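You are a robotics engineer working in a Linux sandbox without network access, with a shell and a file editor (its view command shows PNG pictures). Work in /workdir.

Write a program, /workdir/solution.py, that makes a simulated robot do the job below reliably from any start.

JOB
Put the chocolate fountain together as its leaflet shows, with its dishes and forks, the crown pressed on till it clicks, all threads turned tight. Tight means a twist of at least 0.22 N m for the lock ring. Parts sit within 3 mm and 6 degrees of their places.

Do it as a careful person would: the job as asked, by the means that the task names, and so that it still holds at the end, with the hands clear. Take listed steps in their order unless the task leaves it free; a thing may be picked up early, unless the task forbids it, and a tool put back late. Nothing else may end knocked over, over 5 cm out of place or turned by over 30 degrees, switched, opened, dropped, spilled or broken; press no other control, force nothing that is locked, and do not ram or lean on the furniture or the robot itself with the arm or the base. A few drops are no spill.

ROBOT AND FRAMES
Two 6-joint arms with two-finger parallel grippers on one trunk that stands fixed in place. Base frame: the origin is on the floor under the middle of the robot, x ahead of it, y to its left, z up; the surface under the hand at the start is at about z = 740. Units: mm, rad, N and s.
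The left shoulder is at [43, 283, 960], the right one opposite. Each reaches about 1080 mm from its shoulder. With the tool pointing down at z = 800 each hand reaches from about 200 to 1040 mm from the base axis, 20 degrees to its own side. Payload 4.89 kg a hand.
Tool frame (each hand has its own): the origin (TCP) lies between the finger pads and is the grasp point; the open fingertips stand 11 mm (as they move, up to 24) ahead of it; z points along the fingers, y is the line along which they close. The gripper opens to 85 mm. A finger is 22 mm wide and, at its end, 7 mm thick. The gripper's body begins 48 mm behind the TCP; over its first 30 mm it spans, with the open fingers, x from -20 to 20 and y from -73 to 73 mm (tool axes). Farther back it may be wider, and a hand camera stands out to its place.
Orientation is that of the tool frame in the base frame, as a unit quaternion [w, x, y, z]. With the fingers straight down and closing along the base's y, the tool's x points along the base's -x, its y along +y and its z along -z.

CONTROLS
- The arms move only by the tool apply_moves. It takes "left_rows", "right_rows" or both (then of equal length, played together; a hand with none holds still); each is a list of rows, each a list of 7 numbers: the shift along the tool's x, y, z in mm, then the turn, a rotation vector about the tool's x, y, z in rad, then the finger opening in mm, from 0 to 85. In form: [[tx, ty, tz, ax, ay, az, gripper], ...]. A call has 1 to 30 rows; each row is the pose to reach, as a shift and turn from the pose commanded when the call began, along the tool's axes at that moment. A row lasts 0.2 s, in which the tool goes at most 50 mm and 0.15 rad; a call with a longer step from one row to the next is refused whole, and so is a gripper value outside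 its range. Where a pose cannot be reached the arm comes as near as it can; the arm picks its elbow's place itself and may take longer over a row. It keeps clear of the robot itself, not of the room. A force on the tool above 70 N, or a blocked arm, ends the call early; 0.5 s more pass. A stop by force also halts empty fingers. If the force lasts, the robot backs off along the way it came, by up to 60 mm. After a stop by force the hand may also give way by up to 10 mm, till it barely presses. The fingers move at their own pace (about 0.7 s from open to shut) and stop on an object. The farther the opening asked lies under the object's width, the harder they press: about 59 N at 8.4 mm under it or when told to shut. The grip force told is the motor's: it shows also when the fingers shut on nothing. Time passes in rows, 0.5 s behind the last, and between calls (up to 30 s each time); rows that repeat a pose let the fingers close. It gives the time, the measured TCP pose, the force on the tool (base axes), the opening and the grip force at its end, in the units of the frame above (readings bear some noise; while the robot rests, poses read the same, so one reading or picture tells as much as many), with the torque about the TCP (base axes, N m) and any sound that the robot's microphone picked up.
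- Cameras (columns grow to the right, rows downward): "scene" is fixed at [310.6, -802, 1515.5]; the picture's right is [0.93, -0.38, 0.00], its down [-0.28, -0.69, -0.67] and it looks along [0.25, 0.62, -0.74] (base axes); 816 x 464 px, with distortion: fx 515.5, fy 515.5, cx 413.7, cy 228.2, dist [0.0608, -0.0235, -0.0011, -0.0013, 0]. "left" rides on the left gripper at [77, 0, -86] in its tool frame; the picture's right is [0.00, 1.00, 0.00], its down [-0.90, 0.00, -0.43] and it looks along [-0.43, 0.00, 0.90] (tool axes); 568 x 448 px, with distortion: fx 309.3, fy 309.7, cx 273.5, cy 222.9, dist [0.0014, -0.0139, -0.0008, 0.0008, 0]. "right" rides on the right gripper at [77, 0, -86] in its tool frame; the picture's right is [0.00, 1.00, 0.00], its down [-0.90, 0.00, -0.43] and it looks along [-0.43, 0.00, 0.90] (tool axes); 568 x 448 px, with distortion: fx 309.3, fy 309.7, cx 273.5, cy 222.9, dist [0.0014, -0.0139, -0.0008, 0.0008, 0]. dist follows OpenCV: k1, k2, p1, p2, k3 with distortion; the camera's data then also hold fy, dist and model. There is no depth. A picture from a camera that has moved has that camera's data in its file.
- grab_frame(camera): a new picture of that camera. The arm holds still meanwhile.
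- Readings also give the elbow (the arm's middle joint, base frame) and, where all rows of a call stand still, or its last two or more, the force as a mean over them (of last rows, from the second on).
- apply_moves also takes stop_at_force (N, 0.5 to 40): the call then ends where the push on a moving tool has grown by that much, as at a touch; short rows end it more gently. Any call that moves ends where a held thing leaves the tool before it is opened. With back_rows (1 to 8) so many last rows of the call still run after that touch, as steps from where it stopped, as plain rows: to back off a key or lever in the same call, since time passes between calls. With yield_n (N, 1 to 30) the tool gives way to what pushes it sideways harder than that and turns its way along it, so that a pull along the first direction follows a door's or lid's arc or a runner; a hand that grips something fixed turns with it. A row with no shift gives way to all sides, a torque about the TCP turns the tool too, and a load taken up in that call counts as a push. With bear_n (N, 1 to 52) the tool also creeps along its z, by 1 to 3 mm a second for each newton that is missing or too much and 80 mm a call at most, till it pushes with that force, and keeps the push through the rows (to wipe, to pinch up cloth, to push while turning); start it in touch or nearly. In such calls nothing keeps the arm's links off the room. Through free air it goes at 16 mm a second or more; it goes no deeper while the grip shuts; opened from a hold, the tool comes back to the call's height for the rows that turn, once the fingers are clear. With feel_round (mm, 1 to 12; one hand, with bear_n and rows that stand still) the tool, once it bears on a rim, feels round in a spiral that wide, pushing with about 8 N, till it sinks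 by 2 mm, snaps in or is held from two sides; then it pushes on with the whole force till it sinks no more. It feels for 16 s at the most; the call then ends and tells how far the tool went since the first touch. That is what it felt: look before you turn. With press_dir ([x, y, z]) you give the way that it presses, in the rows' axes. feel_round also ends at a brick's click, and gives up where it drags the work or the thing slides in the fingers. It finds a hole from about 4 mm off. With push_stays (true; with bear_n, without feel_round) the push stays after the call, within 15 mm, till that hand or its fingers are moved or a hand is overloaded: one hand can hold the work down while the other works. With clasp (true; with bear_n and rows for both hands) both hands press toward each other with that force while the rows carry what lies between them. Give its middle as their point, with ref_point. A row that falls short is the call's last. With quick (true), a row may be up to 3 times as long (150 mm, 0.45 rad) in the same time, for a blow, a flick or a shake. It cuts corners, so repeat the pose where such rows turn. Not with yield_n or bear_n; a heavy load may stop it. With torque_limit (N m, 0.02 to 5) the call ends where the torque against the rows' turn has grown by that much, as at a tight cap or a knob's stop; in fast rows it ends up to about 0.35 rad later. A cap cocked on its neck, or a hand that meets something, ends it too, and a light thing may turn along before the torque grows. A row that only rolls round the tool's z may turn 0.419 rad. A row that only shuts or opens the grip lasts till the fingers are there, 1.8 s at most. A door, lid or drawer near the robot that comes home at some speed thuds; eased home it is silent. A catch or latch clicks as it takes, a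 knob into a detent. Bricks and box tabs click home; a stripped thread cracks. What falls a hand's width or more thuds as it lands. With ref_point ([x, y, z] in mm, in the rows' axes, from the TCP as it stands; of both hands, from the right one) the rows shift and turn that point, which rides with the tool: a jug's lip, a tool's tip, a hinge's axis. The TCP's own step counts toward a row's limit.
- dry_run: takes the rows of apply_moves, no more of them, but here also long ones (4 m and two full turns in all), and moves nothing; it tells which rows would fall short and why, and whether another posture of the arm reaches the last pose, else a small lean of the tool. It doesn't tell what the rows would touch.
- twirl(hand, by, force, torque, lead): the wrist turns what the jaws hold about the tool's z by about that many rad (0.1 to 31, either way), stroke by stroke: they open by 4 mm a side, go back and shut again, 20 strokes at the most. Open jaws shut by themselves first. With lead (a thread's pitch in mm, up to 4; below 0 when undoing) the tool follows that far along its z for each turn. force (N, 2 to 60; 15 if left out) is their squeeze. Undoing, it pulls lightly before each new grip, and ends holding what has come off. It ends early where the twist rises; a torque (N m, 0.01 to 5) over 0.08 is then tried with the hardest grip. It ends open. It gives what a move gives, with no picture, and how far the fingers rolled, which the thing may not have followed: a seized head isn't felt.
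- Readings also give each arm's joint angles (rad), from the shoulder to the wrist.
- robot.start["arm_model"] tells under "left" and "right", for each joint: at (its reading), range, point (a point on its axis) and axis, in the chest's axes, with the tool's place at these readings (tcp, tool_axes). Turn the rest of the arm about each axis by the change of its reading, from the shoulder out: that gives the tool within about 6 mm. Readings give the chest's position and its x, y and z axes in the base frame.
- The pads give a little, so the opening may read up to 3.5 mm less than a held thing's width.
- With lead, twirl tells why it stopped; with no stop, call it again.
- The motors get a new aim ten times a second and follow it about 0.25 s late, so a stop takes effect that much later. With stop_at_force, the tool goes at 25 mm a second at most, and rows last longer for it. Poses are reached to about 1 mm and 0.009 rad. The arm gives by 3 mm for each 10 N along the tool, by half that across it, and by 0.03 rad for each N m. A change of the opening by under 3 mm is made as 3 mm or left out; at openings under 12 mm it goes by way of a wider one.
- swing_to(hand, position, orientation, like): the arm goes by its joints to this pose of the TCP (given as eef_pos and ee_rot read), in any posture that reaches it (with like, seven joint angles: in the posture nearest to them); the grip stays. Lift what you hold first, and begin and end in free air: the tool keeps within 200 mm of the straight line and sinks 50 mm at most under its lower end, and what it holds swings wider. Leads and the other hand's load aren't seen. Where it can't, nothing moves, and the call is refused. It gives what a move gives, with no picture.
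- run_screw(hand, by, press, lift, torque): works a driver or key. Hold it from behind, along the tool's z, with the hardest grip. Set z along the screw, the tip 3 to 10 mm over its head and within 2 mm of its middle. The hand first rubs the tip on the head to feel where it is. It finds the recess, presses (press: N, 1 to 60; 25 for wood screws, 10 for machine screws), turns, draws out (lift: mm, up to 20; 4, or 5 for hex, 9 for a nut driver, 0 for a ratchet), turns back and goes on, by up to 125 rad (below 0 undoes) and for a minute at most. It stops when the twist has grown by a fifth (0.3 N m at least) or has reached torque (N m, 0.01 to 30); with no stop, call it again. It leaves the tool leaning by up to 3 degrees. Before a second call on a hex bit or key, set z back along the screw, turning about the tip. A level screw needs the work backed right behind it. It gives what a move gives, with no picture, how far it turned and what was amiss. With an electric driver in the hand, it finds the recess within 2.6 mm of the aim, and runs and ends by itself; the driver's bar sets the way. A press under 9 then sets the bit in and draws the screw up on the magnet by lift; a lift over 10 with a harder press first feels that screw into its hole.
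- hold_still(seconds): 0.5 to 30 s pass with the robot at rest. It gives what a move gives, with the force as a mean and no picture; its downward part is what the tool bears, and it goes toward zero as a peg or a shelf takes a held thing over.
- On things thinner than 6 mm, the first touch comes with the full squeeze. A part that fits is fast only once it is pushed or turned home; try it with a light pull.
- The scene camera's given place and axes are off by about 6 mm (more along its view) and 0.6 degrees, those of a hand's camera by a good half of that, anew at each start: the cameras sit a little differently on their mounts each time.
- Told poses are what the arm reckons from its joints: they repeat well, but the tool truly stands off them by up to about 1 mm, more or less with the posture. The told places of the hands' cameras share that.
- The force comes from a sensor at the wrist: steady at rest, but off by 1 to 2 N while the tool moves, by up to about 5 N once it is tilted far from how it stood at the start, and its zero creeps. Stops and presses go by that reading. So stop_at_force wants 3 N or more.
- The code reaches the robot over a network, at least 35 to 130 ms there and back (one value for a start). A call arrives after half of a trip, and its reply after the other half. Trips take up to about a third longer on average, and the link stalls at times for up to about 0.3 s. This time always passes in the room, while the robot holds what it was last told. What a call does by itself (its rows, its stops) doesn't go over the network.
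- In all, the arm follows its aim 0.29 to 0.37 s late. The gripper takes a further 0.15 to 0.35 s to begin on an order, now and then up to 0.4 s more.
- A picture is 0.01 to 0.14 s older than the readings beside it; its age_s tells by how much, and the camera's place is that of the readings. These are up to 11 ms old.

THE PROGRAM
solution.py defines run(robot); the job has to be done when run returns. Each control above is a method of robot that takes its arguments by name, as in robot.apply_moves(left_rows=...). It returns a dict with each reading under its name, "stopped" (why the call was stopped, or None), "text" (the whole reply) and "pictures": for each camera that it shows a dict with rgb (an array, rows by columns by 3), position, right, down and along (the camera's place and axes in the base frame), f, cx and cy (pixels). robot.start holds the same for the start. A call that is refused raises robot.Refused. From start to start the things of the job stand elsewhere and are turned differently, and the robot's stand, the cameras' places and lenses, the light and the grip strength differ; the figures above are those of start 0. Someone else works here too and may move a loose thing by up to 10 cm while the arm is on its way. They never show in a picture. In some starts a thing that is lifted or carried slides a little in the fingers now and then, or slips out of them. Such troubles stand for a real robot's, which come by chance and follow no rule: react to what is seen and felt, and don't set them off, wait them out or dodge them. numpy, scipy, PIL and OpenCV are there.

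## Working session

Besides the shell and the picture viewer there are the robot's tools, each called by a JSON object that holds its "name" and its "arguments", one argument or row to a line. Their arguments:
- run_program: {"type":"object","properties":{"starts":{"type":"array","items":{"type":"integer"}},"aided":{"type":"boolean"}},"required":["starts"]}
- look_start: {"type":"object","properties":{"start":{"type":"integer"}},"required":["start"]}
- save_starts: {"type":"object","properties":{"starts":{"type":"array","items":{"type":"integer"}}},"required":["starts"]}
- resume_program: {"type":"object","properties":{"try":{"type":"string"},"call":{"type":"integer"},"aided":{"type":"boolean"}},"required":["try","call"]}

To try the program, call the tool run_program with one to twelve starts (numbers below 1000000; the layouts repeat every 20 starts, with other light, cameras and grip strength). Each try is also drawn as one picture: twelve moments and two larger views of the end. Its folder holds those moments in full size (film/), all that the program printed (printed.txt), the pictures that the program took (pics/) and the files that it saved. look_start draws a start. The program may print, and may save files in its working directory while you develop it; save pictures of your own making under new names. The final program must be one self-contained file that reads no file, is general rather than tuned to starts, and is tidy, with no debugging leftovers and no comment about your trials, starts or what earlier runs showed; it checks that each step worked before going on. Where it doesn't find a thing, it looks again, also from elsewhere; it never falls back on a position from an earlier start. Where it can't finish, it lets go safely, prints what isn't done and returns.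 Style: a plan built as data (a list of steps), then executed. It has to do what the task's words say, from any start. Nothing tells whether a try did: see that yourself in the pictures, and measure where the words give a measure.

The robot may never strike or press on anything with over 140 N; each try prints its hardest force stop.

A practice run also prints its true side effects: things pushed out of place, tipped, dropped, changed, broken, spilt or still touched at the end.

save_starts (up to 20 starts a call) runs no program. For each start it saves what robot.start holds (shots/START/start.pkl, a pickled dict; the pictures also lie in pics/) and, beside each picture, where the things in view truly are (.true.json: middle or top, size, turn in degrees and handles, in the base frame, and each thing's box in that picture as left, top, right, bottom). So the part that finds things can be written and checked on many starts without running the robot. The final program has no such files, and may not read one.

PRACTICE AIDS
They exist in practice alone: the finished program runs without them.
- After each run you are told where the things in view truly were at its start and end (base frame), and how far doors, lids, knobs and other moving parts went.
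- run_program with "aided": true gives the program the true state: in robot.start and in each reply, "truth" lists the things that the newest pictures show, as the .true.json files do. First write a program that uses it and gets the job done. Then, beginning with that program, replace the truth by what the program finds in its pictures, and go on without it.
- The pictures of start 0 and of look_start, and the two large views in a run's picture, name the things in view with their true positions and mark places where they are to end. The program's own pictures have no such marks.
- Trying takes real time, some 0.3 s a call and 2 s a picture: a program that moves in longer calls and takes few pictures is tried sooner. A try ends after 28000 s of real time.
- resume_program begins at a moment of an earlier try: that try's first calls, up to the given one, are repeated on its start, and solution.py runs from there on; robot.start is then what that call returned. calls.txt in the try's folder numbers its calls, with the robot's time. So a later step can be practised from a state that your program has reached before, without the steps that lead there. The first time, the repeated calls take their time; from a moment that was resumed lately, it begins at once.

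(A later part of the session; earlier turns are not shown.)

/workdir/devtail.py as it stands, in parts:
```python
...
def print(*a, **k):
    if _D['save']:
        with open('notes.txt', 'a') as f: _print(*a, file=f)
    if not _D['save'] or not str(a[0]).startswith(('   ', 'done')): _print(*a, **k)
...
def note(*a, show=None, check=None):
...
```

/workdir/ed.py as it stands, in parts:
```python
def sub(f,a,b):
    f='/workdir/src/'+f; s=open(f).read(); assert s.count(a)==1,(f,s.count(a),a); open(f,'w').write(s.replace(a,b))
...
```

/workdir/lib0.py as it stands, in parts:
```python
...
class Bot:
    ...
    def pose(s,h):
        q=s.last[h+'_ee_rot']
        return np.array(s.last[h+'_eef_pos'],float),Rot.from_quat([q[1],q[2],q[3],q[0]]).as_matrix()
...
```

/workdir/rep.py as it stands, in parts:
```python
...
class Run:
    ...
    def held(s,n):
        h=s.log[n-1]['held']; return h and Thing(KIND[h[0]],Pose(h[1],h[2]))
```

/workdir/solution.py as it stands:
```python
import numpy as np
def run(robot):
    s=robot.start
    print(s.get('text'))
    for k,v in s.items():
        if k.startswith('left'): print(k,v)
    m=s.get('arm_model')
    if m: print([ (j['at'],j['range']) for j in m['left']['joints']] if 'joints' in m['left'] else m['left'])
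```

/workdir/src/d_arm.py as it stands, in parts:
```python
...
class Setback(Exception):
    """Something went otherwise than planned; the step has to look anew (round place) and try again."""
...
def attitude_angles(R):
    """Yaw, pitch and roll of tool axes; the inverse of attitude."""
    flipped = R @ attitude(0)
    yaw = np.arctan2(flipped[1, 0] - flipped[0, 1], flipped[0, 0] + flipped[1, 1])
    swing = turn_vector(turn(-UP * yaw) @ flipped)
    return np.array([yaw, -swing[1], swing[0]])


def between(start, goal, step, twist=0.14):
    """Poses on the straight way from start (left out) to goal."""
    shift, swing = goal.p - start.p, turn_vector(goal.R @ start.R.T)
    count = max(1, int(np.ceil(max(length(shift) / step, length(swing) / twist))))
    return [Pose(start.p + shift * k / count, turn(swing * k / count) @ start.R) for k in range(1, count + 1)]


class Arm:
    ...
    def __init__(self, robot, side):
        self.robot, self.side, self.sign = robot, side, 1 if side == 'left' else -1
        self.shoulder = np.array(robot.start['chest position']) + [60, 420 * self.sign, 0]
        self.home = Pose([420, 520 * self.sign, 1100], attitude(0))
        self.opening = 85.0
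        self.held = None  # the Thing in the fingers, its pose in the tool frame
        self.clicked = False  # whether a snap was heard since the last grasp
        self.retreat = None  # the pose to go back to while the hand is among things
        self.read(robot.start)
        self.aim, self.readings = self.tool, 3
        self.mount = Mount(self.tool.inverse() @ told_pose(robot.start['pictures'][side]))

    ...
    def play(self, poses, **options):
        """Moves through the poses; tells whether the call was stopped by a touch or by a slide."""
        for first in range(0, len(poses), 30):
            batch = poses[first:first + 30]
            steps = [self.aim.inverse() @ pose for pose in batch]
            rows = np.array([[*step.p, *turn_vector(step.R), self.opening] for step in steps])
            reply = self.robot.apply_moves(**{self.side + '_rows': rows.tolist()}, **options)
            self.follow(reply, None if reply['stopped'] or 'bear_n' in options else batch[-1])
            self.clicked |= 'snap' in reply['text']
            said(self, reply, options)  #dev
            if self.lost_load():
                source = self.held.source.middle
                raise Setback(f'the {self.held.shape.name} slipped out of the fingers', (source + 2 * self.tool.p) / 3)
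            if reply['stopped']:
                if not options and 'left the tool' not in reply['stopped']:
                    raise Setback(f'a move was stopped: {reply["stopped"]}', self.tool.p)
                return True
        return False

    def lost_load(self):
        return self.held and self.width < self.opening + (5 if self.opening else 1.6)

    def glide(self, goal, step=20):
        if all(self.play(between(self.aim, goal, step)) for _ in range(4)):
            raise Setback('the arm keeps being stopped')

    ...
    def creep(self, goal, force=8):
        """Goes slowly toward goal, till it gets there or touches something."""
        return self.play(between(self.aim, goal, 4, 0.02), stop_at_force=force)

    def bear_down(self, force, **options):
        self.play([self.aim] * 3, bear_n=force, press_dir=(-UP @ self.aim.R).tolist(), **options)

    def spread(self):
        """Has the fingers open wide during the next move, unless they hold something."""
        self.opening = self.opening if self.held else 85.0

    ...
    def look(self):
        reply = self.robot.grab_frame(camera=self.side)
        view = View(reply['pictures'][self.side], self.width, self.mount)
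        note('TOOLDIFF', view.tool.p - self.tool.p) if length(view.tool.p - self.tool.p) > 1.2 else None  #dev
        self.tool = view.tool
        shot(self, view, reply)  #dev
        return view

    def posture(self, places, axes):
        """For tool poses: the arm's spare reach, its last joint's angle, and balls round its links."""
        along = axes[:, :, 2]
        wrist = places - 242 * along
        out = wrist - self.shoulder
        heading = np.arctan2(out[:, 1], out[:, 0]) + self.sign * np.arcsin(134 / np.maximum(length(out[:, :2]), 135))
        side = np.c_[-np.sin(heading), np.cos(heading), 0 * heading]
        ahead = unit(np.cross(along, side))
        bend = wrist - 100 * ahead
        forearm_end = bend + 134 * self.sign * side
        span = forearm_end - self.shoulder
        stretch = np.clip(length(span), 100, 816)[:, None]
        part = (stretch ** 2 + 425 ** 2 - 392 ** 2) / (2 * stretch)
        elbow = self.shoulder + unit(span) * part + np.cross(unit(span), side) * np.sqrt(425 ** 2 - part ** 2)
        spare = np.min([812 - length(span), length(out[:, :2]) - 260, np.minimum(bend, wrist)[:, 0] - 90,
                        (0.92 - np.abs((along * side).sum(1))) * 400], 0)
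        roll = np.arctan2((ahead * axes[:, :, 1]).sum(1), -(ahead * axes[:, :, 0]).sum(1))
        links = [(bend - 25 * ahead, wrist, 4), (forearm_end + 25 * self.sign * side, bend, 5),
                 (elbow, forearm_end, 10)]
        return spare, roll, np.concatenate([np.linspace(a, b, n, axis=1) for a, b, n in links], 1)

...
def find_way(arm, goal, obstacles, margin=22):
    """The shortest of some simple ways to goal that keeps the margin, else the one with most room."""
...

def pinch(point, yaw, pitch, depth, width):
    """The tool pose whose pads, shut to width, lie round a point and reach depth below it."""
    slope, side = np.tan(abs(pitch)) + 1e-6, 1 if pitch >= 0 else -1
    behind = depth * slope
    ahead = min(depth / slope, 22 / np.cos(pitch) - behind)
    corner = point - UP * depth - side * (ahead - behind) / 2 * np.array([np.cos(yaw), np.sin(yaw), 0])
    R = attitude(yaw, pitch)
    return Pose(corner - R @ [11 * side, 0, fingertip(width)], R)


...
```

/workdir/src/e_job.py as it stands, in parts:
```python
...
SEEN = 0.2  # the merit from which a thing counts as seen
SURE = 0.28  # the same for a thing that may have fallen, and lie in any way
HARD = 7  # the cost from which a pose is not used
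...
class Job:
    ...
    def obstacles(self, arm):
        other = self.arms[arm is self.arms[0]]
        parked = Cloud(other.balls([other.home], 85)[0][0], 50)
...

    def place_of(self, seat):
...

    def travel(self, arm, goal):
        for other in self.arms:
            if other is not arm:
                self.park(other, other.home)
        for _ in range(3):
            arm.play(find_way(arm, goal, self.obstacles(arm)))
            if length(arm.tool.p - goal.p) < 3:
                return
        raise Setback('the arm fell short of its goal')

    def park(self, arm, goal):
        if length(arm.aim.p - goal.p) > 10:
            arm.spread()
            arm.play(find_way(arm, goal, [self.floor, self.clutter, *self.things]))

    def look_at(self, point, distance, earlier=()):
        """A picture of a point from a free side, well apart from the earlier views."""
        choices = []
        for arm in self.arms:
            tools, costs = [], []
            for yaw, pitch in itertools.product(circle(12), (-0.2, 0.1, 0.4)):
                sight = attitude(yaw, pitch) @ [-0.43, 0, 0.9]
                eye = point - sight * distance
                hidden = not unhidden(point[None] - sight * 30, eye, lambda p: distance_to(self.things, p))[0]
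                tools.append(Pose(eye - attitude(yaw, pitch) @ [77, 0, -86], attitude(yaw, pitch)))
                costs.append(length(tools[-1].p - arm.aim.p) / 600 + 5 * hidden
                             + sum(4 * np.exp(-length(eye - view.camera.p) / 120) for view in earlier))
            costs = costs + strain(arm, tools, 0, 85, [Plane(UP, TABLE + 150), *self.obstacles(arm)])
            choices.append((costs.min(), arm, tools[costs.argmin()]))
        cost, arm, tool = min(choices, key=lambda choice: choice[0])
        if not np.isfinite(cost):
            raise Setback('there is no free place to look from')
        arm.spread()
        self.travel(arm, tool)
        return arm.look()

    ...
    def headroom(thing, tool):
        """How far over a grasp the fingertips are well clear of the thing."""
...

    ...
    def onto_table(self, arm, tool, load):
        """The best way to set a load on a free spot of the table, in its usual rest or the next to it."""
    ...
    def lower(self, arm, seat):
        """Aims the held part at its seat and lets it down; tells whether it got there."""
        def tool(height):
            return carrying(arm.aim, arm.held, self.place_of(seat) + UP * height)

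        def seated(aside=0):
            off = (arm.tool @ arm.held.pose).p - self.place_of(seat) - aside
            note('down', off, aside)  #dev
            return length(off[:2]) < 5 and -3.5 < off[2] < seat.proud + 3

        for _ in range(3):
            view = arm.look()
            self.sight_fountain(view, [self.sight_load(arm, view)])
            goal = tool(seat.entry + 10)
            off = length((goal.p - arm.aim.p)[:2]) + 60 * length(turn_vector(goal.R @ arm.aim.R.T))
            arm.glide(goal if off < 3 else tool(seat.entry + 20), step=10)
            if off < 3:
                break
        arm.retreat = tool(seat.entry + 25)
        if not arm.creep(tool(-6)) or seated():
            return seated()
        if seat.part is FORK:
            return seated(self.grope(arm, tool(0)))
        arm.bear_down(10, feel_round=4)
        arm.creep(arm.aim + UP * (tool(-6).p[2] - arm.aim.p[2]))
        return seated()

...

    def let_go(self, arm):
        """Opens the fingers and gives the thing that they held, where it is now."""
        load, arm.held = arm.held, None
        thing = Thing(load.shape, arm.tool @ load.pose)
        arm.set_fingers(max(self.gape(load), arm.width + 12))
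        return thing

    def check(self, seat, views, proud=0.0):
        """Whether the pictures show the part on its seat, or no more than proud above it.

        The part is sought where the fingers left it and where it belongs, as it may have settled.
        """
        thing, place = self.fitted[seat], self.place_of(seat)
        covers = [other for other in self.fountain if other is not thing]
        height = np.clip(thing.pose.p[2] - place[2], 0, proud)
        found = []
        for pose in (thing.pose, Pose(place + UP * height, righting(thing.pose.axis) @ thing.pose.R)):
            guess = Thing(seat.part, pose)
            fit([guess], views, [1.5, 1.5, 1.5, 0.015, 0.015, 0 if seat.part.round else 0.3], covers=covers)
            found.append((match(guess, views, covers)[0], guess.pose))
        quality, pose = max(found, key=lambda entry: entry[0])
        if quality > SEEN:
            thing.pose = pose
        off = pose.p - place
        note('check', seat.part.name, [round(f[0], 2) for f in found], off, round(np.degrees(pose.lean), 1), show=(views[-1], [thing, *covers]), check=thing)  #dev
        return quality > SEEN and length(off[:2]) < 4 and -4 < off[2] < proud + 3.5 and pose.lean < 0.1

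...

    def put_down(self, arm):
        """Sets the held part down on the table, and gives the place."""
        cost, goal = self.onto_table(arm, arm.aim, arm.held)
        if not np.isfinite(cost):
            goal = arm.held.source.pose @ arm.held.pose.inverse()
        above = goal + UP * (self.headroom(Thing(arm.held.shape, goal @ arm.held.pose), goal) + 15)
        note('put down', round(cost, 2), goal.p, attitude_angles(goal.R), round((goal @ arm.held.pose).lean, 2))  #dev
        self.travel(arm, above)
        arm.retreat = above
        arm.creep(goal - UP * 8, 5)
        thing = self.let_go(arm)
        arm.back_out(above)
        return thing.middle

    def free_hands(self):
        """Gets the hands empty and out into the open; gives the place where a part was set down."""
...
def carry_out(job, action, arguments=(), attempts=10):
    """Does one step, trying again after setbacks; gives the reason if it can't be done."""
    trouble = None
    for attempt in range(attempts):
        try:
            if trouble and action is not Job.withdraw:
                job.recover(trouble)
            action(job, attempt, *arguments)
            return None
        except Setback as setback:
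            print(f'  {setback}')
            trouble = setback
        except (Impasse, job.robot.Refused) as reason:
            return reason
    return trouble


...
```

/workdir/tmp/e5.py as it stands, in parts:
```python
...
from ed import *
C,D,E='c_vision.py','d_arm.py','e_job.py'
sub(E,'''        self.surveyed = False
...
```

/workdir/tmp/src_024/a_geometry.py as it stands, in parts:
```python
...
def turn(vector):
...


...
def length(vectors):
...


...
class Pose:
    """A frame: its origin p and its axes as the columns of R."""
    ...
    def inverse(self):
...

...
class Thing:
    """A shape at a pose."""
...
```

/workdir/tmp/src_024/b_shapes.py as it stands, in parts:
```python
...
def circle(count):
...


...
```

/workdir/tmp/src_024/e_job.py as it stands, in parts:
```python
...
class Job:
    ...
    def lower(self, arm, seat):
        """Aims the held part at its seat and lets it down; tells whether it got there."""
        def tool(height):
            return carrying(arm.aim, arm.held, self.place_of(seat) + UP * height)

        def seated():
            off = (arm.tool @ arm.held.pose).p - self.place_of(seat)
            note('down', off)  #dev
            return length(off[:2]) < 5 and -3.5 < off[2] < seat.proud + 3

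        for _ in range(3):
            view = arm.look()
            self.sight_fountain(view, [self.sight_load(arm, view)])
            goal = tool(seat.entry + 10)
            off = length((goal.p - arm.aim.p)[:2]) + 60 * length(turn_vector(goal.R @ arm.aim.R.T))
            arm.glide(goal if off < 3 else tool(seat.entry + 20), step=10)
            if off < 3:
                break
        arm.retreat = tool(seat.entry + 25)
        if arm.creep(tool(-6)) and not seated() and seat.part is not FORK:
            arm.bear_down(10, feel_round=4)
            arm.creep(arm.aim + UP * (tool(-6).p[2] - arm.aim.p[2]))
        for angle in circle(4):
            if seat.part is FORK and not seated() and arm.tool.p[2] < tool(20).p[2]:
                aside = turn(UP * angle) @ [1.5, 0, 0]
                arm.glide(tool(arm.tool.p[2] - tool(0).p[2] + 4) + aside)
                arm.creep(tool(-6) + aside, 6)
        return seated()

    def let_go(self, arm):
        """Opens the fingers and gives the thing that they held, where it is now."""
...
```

```bash
cd /workdir; cp -r src tmp/src_029; python3 - <<'E'
from ed import *
between('e_job.py','        def seated(aside=0):','        for _ in range(3):\n            view = arm.look()','''        def seated():
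            off = (arm.tool @ arm.held.pose).p - self.place_of(seat)
            note('down', off)  #dev
            return length(off[:2]) < 5 and -3.5 < off[2] < seat.proud + 3

''')
between('e_job.py','        if not arm.creep(tool(-6)) or seated():','    def let_go(self','''        if arm.creep(tool(-6)) and not seated() and seat.part is not FORK:
            arm.bear_down(10, feel_round=4)
            arm.creep(arm.aim + UP * (tool(-6).p[2] - arm.aim.p[2]))
        for angle in circle(4):
            if seat.part is FORK and not seated() and arm.tool.p[2] < tool(20).p[2]:
                aside = turn(UP * angle) @ [1.5, 0, 0]
                arm.glide(tool(arm.tool.p[2] - tool(0).p[2] + 4) + aside)
                arm.creep(tool(-6) + aside, 6)
        return seated()

''')
sub('e_job.py','''        if quality > SEEN:
            thing.pose = pose
        off = pose.p - place
''','''        seen, off = quality > (SURE if seat.part is FORK else SEEN), pose.p - place
        if seen:
            thing.pose = pose
''')
sub('e_job.py','return quality > SEEN and length(off[:2]) < 4','return seen and length(off[:2]) < 4')
sub('e_job.py','SURE = 0.28  # the same for a thing that may have fallen, and lie in any way','SURE = 0.28  # the same for a thing that may lie in any way, or is easily mistaken')
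between('e_job.py','    def travel(self, arm, goal):','    def look_at(self','''    def travel(self, arm, goal):
        """Parks the other arm and brings this one to goal."""
        for other in self.arms:
            if other is not arm:
                self.park(other, other.home)
        steer(arm, goal, self.obstacles(arm))

    def park(self, arm, goal):
        if length(arm.aim.p - goal.p) > 10:
            arm.spread()
            steer(arm, goal, [self.floor, self.clutter, *self.things])

''')
sub('d_arm.py','''def pinch(point,''','''def steer(arm, goal, obstacles):
    """Moves the arm by a free way to goal."""
    for _ in range(3):
        arm.play(find_way(arm, goal, obstacles))
        if length(arm.tool.p - goal.p) < 3:
            return
    raise Setback('the arm fell short of its goal')


def pinch(point,''')
sub('d_arm.py','''                return True
        return False
''','''                return True
            if 'out of reach' in reply['text']:
                break
        return False
''')
sub('d_arm.py','''        self.home = Pose(''','''        self.other_shoulder = np.array(robot.start['chest position']) + [140, -310 * self.sign, 0]  # when parked
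        self.home = Pose(''')
sub('d_arm.py','''                        (0.92 - np.abs((along * side).sum(1))) * 400], 0)''','''                        length(wrist - self.other_shoulder) - 170, length(bend - self.other_shoulder) - 170,
                        (0.92 - np.abs((along * side).sum(1))) * 400], 0)''')
between('e_job.py','    def put_down(self, arm):','        arm.retreat = above','''    def put_down(self, arm):
        """Sets the held part down on a free spot or, failing that, where it came from; gives the place."""
        load = arm.held
        cost, spot = self.onto_table(arm, arm.aim, load)
        origin = load.source.pose @ load.pose.inverse()
        for goal in (spot, origin) if np.isfinite(cost) else (origin,):
            above = goal + UP * (self.headroom(Thing(load.shape, goal @ load.pose), goal) + 15)
            note('put down', round(cost, 2), goal.p, attitude_angles(goal.R), round((goal @ arm.held.pose).lean, 2))  #dev
            try:
                self.travel(arm, above)
                break
            except Setback:
                if goal is origin or arm.lost_load():
                    raise
''')
between('e_job.py','''        except Setback as setback:
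            print''','''    return trouble''','''        except Impasse as reason:
            return reason
        except Setback as setback:
            trouble = setback
        except job.robot.Refused as refusal:
            trouble = Setback(f'a call was refused: {refusal}')
        print(f'  {trouble}')
''')
E
python3 build.py final; python3 -m pyflakes solution.py 2>&1 | head; awk 'length>120' solution.py | head; grep -n "def put_down" -A24 solution.py; grep -n "def carry_out" -A35 solution.py; sed -n '/def sight_load/,/def headroom/p' solution.py
```

```text
1823 lines
python3.13: No module named pyflakes
1720:    def put_down(self, arm):
1721-        """Sets the held part down on a free spot or, failing that, where it came from; gives the place."""
1722-        load = arm.held
1723-        cost, spot = self.onto_table(arm, arm.aim, load)
1724-        origin = load.source.pose @ load.pose.inverse()
1725-        for goal in (spot, origin) if np.isfinite(cost) else (origin,):
1726-            above = goal + UP * (self.headroom(Thing(load.shape, goal @ load.pose), goal) + 15)
1727-            try:
1728-                self.travel(arm, above)
1729-                break
1730-            except Setback:
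1731-                if goal is origin or arm.lost_load():
1732-                    raise
1733-        arm.retreat = above
1734-        arm.creep(goal - UP * 8, 5)
1735-        thing = self.let_go(arm)
1736-        arm.back_out(above)
1737-        return thing.middle
1738-
1739-    def free_hands(self):
1740-        """Gets the hands empty and out into the open; gives the place where a part was set down."""
1741-        place = None
1742-        for arm in self.arms:
1743-            if arm.lost_load():
1744-                arm.held = None
1796:def carry_out(job, action, arguments=(), attempts=10):
1797-    """Does one step, trying again after setbacks; gives the reason if it can't be done."""
1798-    trouble = None
1799-    for attempt in range(attempts):
1800-        try:
1801-            if trouble and action is not Job.withdraw:
1802-                job.recover(trouble)
1803-            action(job, attempt, *arguments)
1804-            return None
1805-        except Impasse as reason:
1806-            return reason
1807-        except Setback as setback:
1808-            trouble = setback
1809-        except job.robot.Refused as refusal:
1810-            trouble = Setback(f'a call was refused: {refusal}')
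1811-        print(f'  {trouble}')
1812-    return trouble
1813-
1814-
1815-def run(robot):
1816-    job = Job(robot)
1817-    for index, (name, action, *arguments) in enumerate(PLAN):
1818-        reason = carry_out(job, action, arguments)
1819-        if reason:
1820-            carry_out(job, Job.withdraw)
1821-            print(f'Stopped: {reason}. Not done: ' + '; '.join(step[0] for step in PLAN[index:-1]))
1822-            return
1823-        print(f'done: {name}')
    def sight_load(self, arm, view):
        """Fits the held part to a picture, as it may have slid or swung in the fingers.

        A fork is seen edge on, so that its swing doesn't show; one that has moved far is taken anew.
        """
        part, start = arm.held.shape, view.tool @ arm.held.pose
        pads, doubt = view.tool @ Pose([0, 0, 12]), 0.003
        swings = [0] if part is FORK else np.arange(-0.36, 0.37, 0.03)
        slides = [pads @ Pose([x, 0, z], turn([0, swing, 0])) @ pads.inverse()
                  for x, z, swing in itertools.product(range(-12, 13, 2), range(-8, 17, 2), swings)]
        sway = (0.04, 0.03, 0.04) if part is BASIN else (0.012, 0 if part is FORK else 0.015, 0.012)
        found = []
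        for slide in [Pose()] + likeliest(slides, Thing(part, start), view, doubt=doubt)[:4]:
            thing = Thing(part, slide @ start)
            fit([thing], [view], [1.5, 1, 1, *sway], view.tool.R)
            shift = length(thing.pose.outer(part.hull) - start.outer(part.hull)).max()
            found.append((match(thing, [view])[0] - doubt * shift + 0.02 * (not found), shift, thing))
        quality, shift, thing = max(found, key=lambda entry: entry[0])
        if quality < SEEN or part is FORK and shift > 7:
            raise Setback(f'the {part.name} has shifted in the fingers')
        arm.held.pose = view.tool.inverse() @ thing.pose
        return thing

    # ------------------------------------------------------------ handling parts

    @staticmethod
    def gape(load):
        """The opening with which the fingers pass a load."""
        return span(load) + (30 if load.shape is BASIN else 14 if load.shape is FORK else 22)

    @staticmethod
    def headroom(thing, tool):
```

```bash
cd /workdir; sed -n 116,410p solution.py
```

```text
class Solid:
    """An anticlockwise profile [(r, z), ...] swept round the z axis or round a rectangle."""

    CELL = 0.25

    def __init__(self, profile, at=(0, 0), core=(0, 0)):
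        self.at, self.core = np.array(at, float), np.array(core, float)
        self.starts = np.array(profile, float)
        self.spans = np.roll(self.starts, -1, 0) - self.starts
        self.normals = unit(self.spans[:, ::-1] * [1, -1])
        self.low = self.starts[:, 1].min() - FAR
        self.table = self._distance_table()
        self.edges, self.faces = self._mesh()

    def _surface(self):
        """Indices of the profile's sides, less the one that lies on the axis."""
        return np.flatnonzero((self.starts[:, 0] > 0) | (self.spans[:, 0] != 0))

    def _distance_table(self):
        r_end, z_end = self.starts.max(0) + FAR
        grid = np.stack(np.meshgrid(np.arange(0, r_end, self.CELL),
                                    np.arange(self.low, z_end, self.CELL), indexing='ij'), -1)
        distance, inside = np.full(grid.shape[:2], FAR), np.zeros(grid.shape[:2], bool)
        for i in self._surface():
            offset, span = grid - self.starts[i], self.spans[i]
            share = np.clip(offset @ span / (span @ span), 0, 1)
            distance = np.minimum(distance, length(offset - share[..., None] * span))
            if span[1]:
                level = (offset[..., 1] + 1e-6) / span[1]
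                inside ^= (level >= 0) & (level < 1) & (offset[..., 0] < level * span[0])
        return np.where(inside, -distance, distance).astype(np.float32)

    def _mesh(self):
        """Edges that may form the silhouette, and the normals of the faces on their two sides."""
        def raised(directions, normal):
            return np.c_[directions * normal[0], np.full(len(directions), normal[1])]

        angles = (np.arange(64) + 0.5) * np.pi / 32
        before, here, after = (np.c_[np.cos(angles + a), np.sin(angles + a)]
                               for a in (-np.pi / 64, 0, np.pi / 64))
        edges, faces = [], []
        for i in self._surface():
            (r, z), normal = self.starts[i], self.normals[i]
            if r > 0:
                outward = outline(r, self.core)[1]
                edges.append(rim(r, z, self.at, self.core))
                faces.append(np.c_[raised(outward, self.normals[i - 1]), raised(outward, normal)])
            if normal[0]:
                for r, z, dr, dz in line(self.starts[i], self.starts[i] + self.spans[i]):
                    xy = self.at + np.sign(here) * self.core + r * here
                    edges.append(np.c_[xy, np.full(64, z), raised(here, (dr, dz))])
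                    faces.append(np.c_[raised(before, normal), raised(after, normal)])
        return np.vstack(edges), np.vstack(faces)

    def silhouette(self, eye):
        sight = eye - self.edges[:, :3]
        first = np.einsum('ij,ij->i', self.faces[:, :3], sight)
        second = np.einsum('ij,ij->i', self.faces[:, 3:], sight)
        return self.edges[first * second < 0]

    def distance(self, points):
        xy = np.maximum(np.abs(points[..., :2] - self.at) - self.core, 0)
        rows = np.hypot(xy[..., 0], xy[..., 1]) / self.CELL + 0.5
        columns = (points[..., 2] - self.low) / self.CELL + 0.5
        return self.table[np.minimum(rows, len(self.table) - 1).astype(int),
                          np.clip(columns, 0, self.table.shape[1] - 1).astype(int)]


class Flight:
    """The auger's right-handed screw blade."""

    def __init__(self, radius, lead, low, high, thickness):
        self.radius, self.lead, self.low, self.high = radius, lead, low, high
        self.thickness = thickness
        angles = np.arange(0, (high - low) / lead * 2 * np.pi, 0.27)
        rise = lead / (2 * np.pi)
        points = np.c_[radius * np.cos(angles), radius * np.sin(angles), low + rise * angles]
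        self.edges = np.c_[points, unit(np.gradient(points, axis=0))]

    def silhouette(self, eye):
        return self.edges

    def distance(self, points):
        x, y, z = np.moveaxis(points, -1, 0)
        phase = wrap((z - self.low) / self.lead * 2 * np.pi - np.arctan2(y, x))
        return np.max([np.abs(phase) * self.lead / (2 * np.pi) - self.thickness / 2,
                       np.hypot(x, y) - self.radius, self.low - z, z - self.high], 0)


class Wedge:
    """The leaflet, leaning back along x from its foot, with the room that its stand takes."""

    def __init__(self, width, height, slope, depth):
        self.width, self.depth = width, depth
        self.rise = np.array([np.cos(slope), 0, np.sin(slope)])
        self.top = height * self.rise
        side = np.array([0, width / 2, 0])
        corners = [-side, side, side + self.top, self.top - side]
        self.edges = np.vstack([line(corners[i - 1], corners[i], 10) for i in range(4)])

    def silhouette(self, eye):
        return self.edges

    def distance(self, points):
        x, y, z = np.moveaxis(points, -1, 0)
        return np.max([z * self.rise[0] - x * self.rise[2], np.abs(y) - self.width / 2,
                       z - self.top[2], x - self.depth], 0)


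class Shape:
    """What a thing looks like: solids, further edges on them, and spots of a telling tint.

    The mark is a spot near which its tint always shows; it rules out most places at a glance.
    """

    def __init__(self, solids, edges, mark, spots=()):
        self.solids, self.mark, self.spots = solids, mark, spots
        self.edges = np.vstack([np.zeros((0, 6)), *edges])
        self.hull = np.vstack([solid.edges[:, :3] for solid in solids])
        self.radius = length(self.hull[:, :2]).max()
        self.height = self.hull[:, 2].max()
        self.middle = UP * self.height / 2
        self.reach = length(self.hull - self.middle).max()
        self._sketches = {}

    def distance(self, points):
        return np.min([solid.distance(points) for solid in self.solids], 0)

    def edges_from(self, eye):
        """The edges that an eye at this place sees, in the shape's own frame."""
        edges = np.vstack([self.edges] + [solid.silhouette(eye) for solid in self.solids])
        edges = edges[length(np.cross(edges[:, 3:], unit(eye - edges[:, :3]))) > 0.3]
        return edges[unhidden(edges[:, :3], eye, self.distance)]

    def sketch_from(self, eye):
        """A few of those edges, remembered for each rough direction of view."""
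        key = tuple(np.round(unit(eye - self.middle) * 7).astype(int))
        if key not in self._sketches:
            edges = self.edges_from(self.middle + unit(np.array(key, float)) * max(400, 4 * self.radius))
            self._sketches[key] = edges[np.linspace(0, len(edges) - 1, 90).astype(int)] \
                if len(edges) > 90 else edges
        return self._sketches[key]


def free_run(points, rays, ends, distance):
    """How far each ray from its point runs before it meets something; inf if it gets to its end."""
    travelled, hit = np.ones(len(points)), np.zeros(len(points), bool)
    active = np.arange(len(points))
    for _ in range(40):
        if not len(active):
            break
        gap = distance(points[active] + rays[active] * travelled[active, None])
        hit[active[gap < -0.4]] = True
        active, gap = active[gap >= -0.4], gap[gap >= -0.4]
        travelled[active] += np.maximum(gap, 1.0)
        active = active[travelled[active] < ends[active]]
    return np.where(hit, travelled, np.inf)


def unhidden(points, eye, distance):
    """Which points have a free line of sight to the eye."""
    return np.isinf(free_run(points, unit(eye - points), np.minimum(length(eye - points), 300), distance))


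@dataclass(eq=False)
class Thing:
    """A shape at a pose."""
    shape: Shape
    pose: Pose
    source: object = None

    @property
    def middle(self):
        return self.pose.outer(self.shape.middle)

    def distance(self, points):
        local = self.pose.inner(points)
        result = np.full(local.shape[:-1], FAR)
        near = (np.abs(local - self.shape.middle)
                < np.array([self.shape.radius, self.shape.radius, self.shape.middle[2]]) + FAR).all(-1)
        result[near] = self.shape.distance(local[near])
        return result


def distance_to(things, points):
    return np.min([np.full(points.shape[:-1], FAR)] + [thing.distance(points) for thing in things], 0)


# ---------------------------------------------------------------- the things of the job

class Part(Shape):
    """A kind of loose part, with its axis along z and its foot at z = 0.

    width: what lies between the pads that hold it; band: the heights that the pads may cover;
    tilts: the leans of its axis in which it can rest on the table, the usual one first.
    """

    def __init__(self, name, count, width, band, tilts, *looks):
        super().__init__(*looks)
        self.name, self.count, self.width, self.band, self.tilts = name, count, width, band, tilts
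        self.round = not any(isinstance(solid, Flight) for solid in self.solids)

    def rests(self, tilts):
        """Poses on a table at z = 0, with the mark over the origin."""
        for tilt in tilts:
            tipped = turn([0, tilt, 0])
            origin = -tipped @ self.mark[1] * [1, 1, 0] - UP * (self.hull @ tipped[2]).min()
            headings = 1 + int(np.sin(tilt) * (12 + 1.5 * self.reach))
            spins = 1 if self.round else 10 if headings == 1 else 3
            for heading, spin in itertools.product(circle(headings), circle(spins)):
                yield Pose(R=turn(UP * heading)) @ Pose(origin, tipped @ turn(UP * spin))


def circle(count):
    return np.arange(count) * 2 * np.pi / count


def post(radius, low, high):
    return [(0, low), (radius, low), (radius, high), (0, high)]


def ring_of(tint, radius, z):
    return [(tint, (radius * np.cos(a), radius * np.sin(a), z)) for a in circle(4)]


def tier(name, dome, inner):
    """A dome, given from its edge inward, with a collar 12 mm high on top."""
    outer, foot = dome[-1]
    top = foot + 12
    under = [(r - 2.5, max(z - 2.5, 0)) for r, z in reversed(dome[:-2])]
    solid = Solid(dome + [(outer, top), (inner, top), (inner, foot - 2)] + under)
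    return Part(name, 1, 2 * outer, (foot + 2, top), [0], [solid],
                [rim(*dome[0]), rim(outer, top), rim(inner, top)], ('busy', (0, 0, top)))


WELLS = [(-83, -68.2), (83, -68.2)]
HOLES = [(-94, 80), (-94, 38), (94, 80), (94, 38)]
HOLDERS = [(-93.9, 59), (93.9, 59)]

BASE = Shape(
    [Solid(post(31.5, 2.4, 22.9), core=(86, 70)),
     Solid([(0, 23), (66, 23), (63.1, 58.3), (58, 62), (0, 62)]),
     Solid(post(14.9, 62, 92.8)),
     Solid(post(3.2, 93, 106.5)),
     *(Solid(post(11.6, 23, 83.1), at, (0, 23.1)) for at in HOLDERS)],
    [*(rim(22.9, 22.3, at) for at in WELLS),
     *(rim(11.6, z, at, (0, 23.1)) for at in HOLDERS for z in (23, 83.1))],
    ('red', (*HOLDERS[0], 80)),
    [*(('red', (*at, 80)) for at in 2 * HOLDERS), *ring_of('dark', 92, 23)])
LEAFLET = Shape(
    [Wedge(420, 297, np.radians(60), 240)], [], ('white', (5, 0, 8)),
    [('white', (s / 2, y, s * 0.866)) for s in (6, 100, 200, 290) for y in (0, -204, 204)])
DISH = Part(
    'dish', 2, 56, (14, 35), [0, np.pi / 2, np.pi],
    [Solid([(0, 0), (22, 0), (22, 8), (27.6, 12), (28, 35), (24.7, 35), (24.7, 14), (19, 10), (0, 10)])],
    [rim(28, 35), rim(24.7, 35), rim(22, 0)], ('busy', (0, 0, 35)))
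BASIN = Part(
    'basin', 1, 3.2, (13, 31), [0],
    [Solid([(15.7, 0), (63, 0), (76.5, 31.5), (73, 31.5), (61.3, 3), (15.7, 3)])],
    [rim(76.5, 31.5), rim(72.2, 30.3), rim(61.3, 3.3), rim(15.7, 3)], ('busy', (0, 0, 3)))
RING = Part(
    'lock ring', 1, 51, (3, 14), [0],
    [Solid([(16.3, 0), (25.7, 0.5), (25.5, 13.4), (15.2, 13.4), (15, 1.3)])], [rim(15.2, 13.4)],
    ('dark', (0, 0, 7)), ring_of('dark', 20, 14))
AUGER = Part(
    'auger', 1, 21.6, (78, 106), [0, np.pi / 2],
    [Solid([(0, 0), (10.7, 0), (10.7, 15.3), (4, 15.3), (4, 114), (0, 114)]), Flight(11, 16, 19, 105, 2)],
    [rim(10.7, 15.3)], ('busy', (0, 0, 60)), [('grey', (0, 0, z)) for z in (8, 30, 50, 70)])
TOWER = Part(
    'tower', 1, 29.6, (104, 131), [0, 1.66],
    [Solid([(19, 0), (22.8, 0), (22.8, 40), (19.8, 40), (19.8, 70.5), (17.1, 70.5), (17.1, 100),
            (14.9, 100), (14.8, 131.7), (11.4, 131.7), (11.4, 30)])],
    [rim(22.8, 40), rim(19.8, 70.5), rim(17.1, 100), rim(14.8, 131.7), rim(11.4, 131.7)],
    ('busy', (0, 0, 120)))
LARGE_TIER = tier('large tier', [(56.9, 0), (50, 8.5), (40, 17), (30, 21.5), (23.7, 22)], 19.9)
MEDIUM_TIER = tier('medium tier', [(46.9, 0), (41, 7.5), (33, 15), (25, 19.5), (21.1, 20)], 17.2)
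SMALL_TIER = tier('small tier', [(37, 0), (33, 6.5), (27, 13.5), (21.5, 17.5), (18.8, 18)], 14.9)
CROWN = Part(
    'crown', 1, 47.6, (12, 32), [0, 1.39, np.pi],
    [Solid([(15, 0), (19.5, 0), (19.5, 18.6), (23.7, 24.8), (21.1, 24.8), (11.8, 15), (11.8, 10), (15, 10)])],
    [rim(23.7, 24.8), rim(11.8, 15)], ('red', (0, 0, 20)), ring_of('red', 18, 21))
FORK = Part(
    'fork', 4, 12.4, (94, 114), [np.pi / 2],
    [Solid([(0, 0), (1.3, 18), (1.3, 41), (3, 47), (3, 56), (6.3, 56), (6.3, 129.5), (4.8, 132), (0, 132)])],
    [rim(6.3, 56, spacing=1), rim(4.8, 132, spacing=1)],
    ('orange', (0, 0, 94)),
    [*(('orange', (0, 0, z)) for z in (60, 82, 106, 128)), *(('gleam', (0, 0, z)) for z in (10, 30, 50)),
     *(('grey', spot) for spot in ((0, -16, 94), (0, 16, 94), (0, 0, 143)))])
PARTS = [DISH, BASIN, RING, AUGER, TOWER, LARGE_TIER, MEDIUM_TIER, SMALL_TIER, CROWN, FORK]


# ---------------------------------------------------------------- the gripper

def fingertip(opening):
    """How far the fingertips stand ahead of the TCP."""
```

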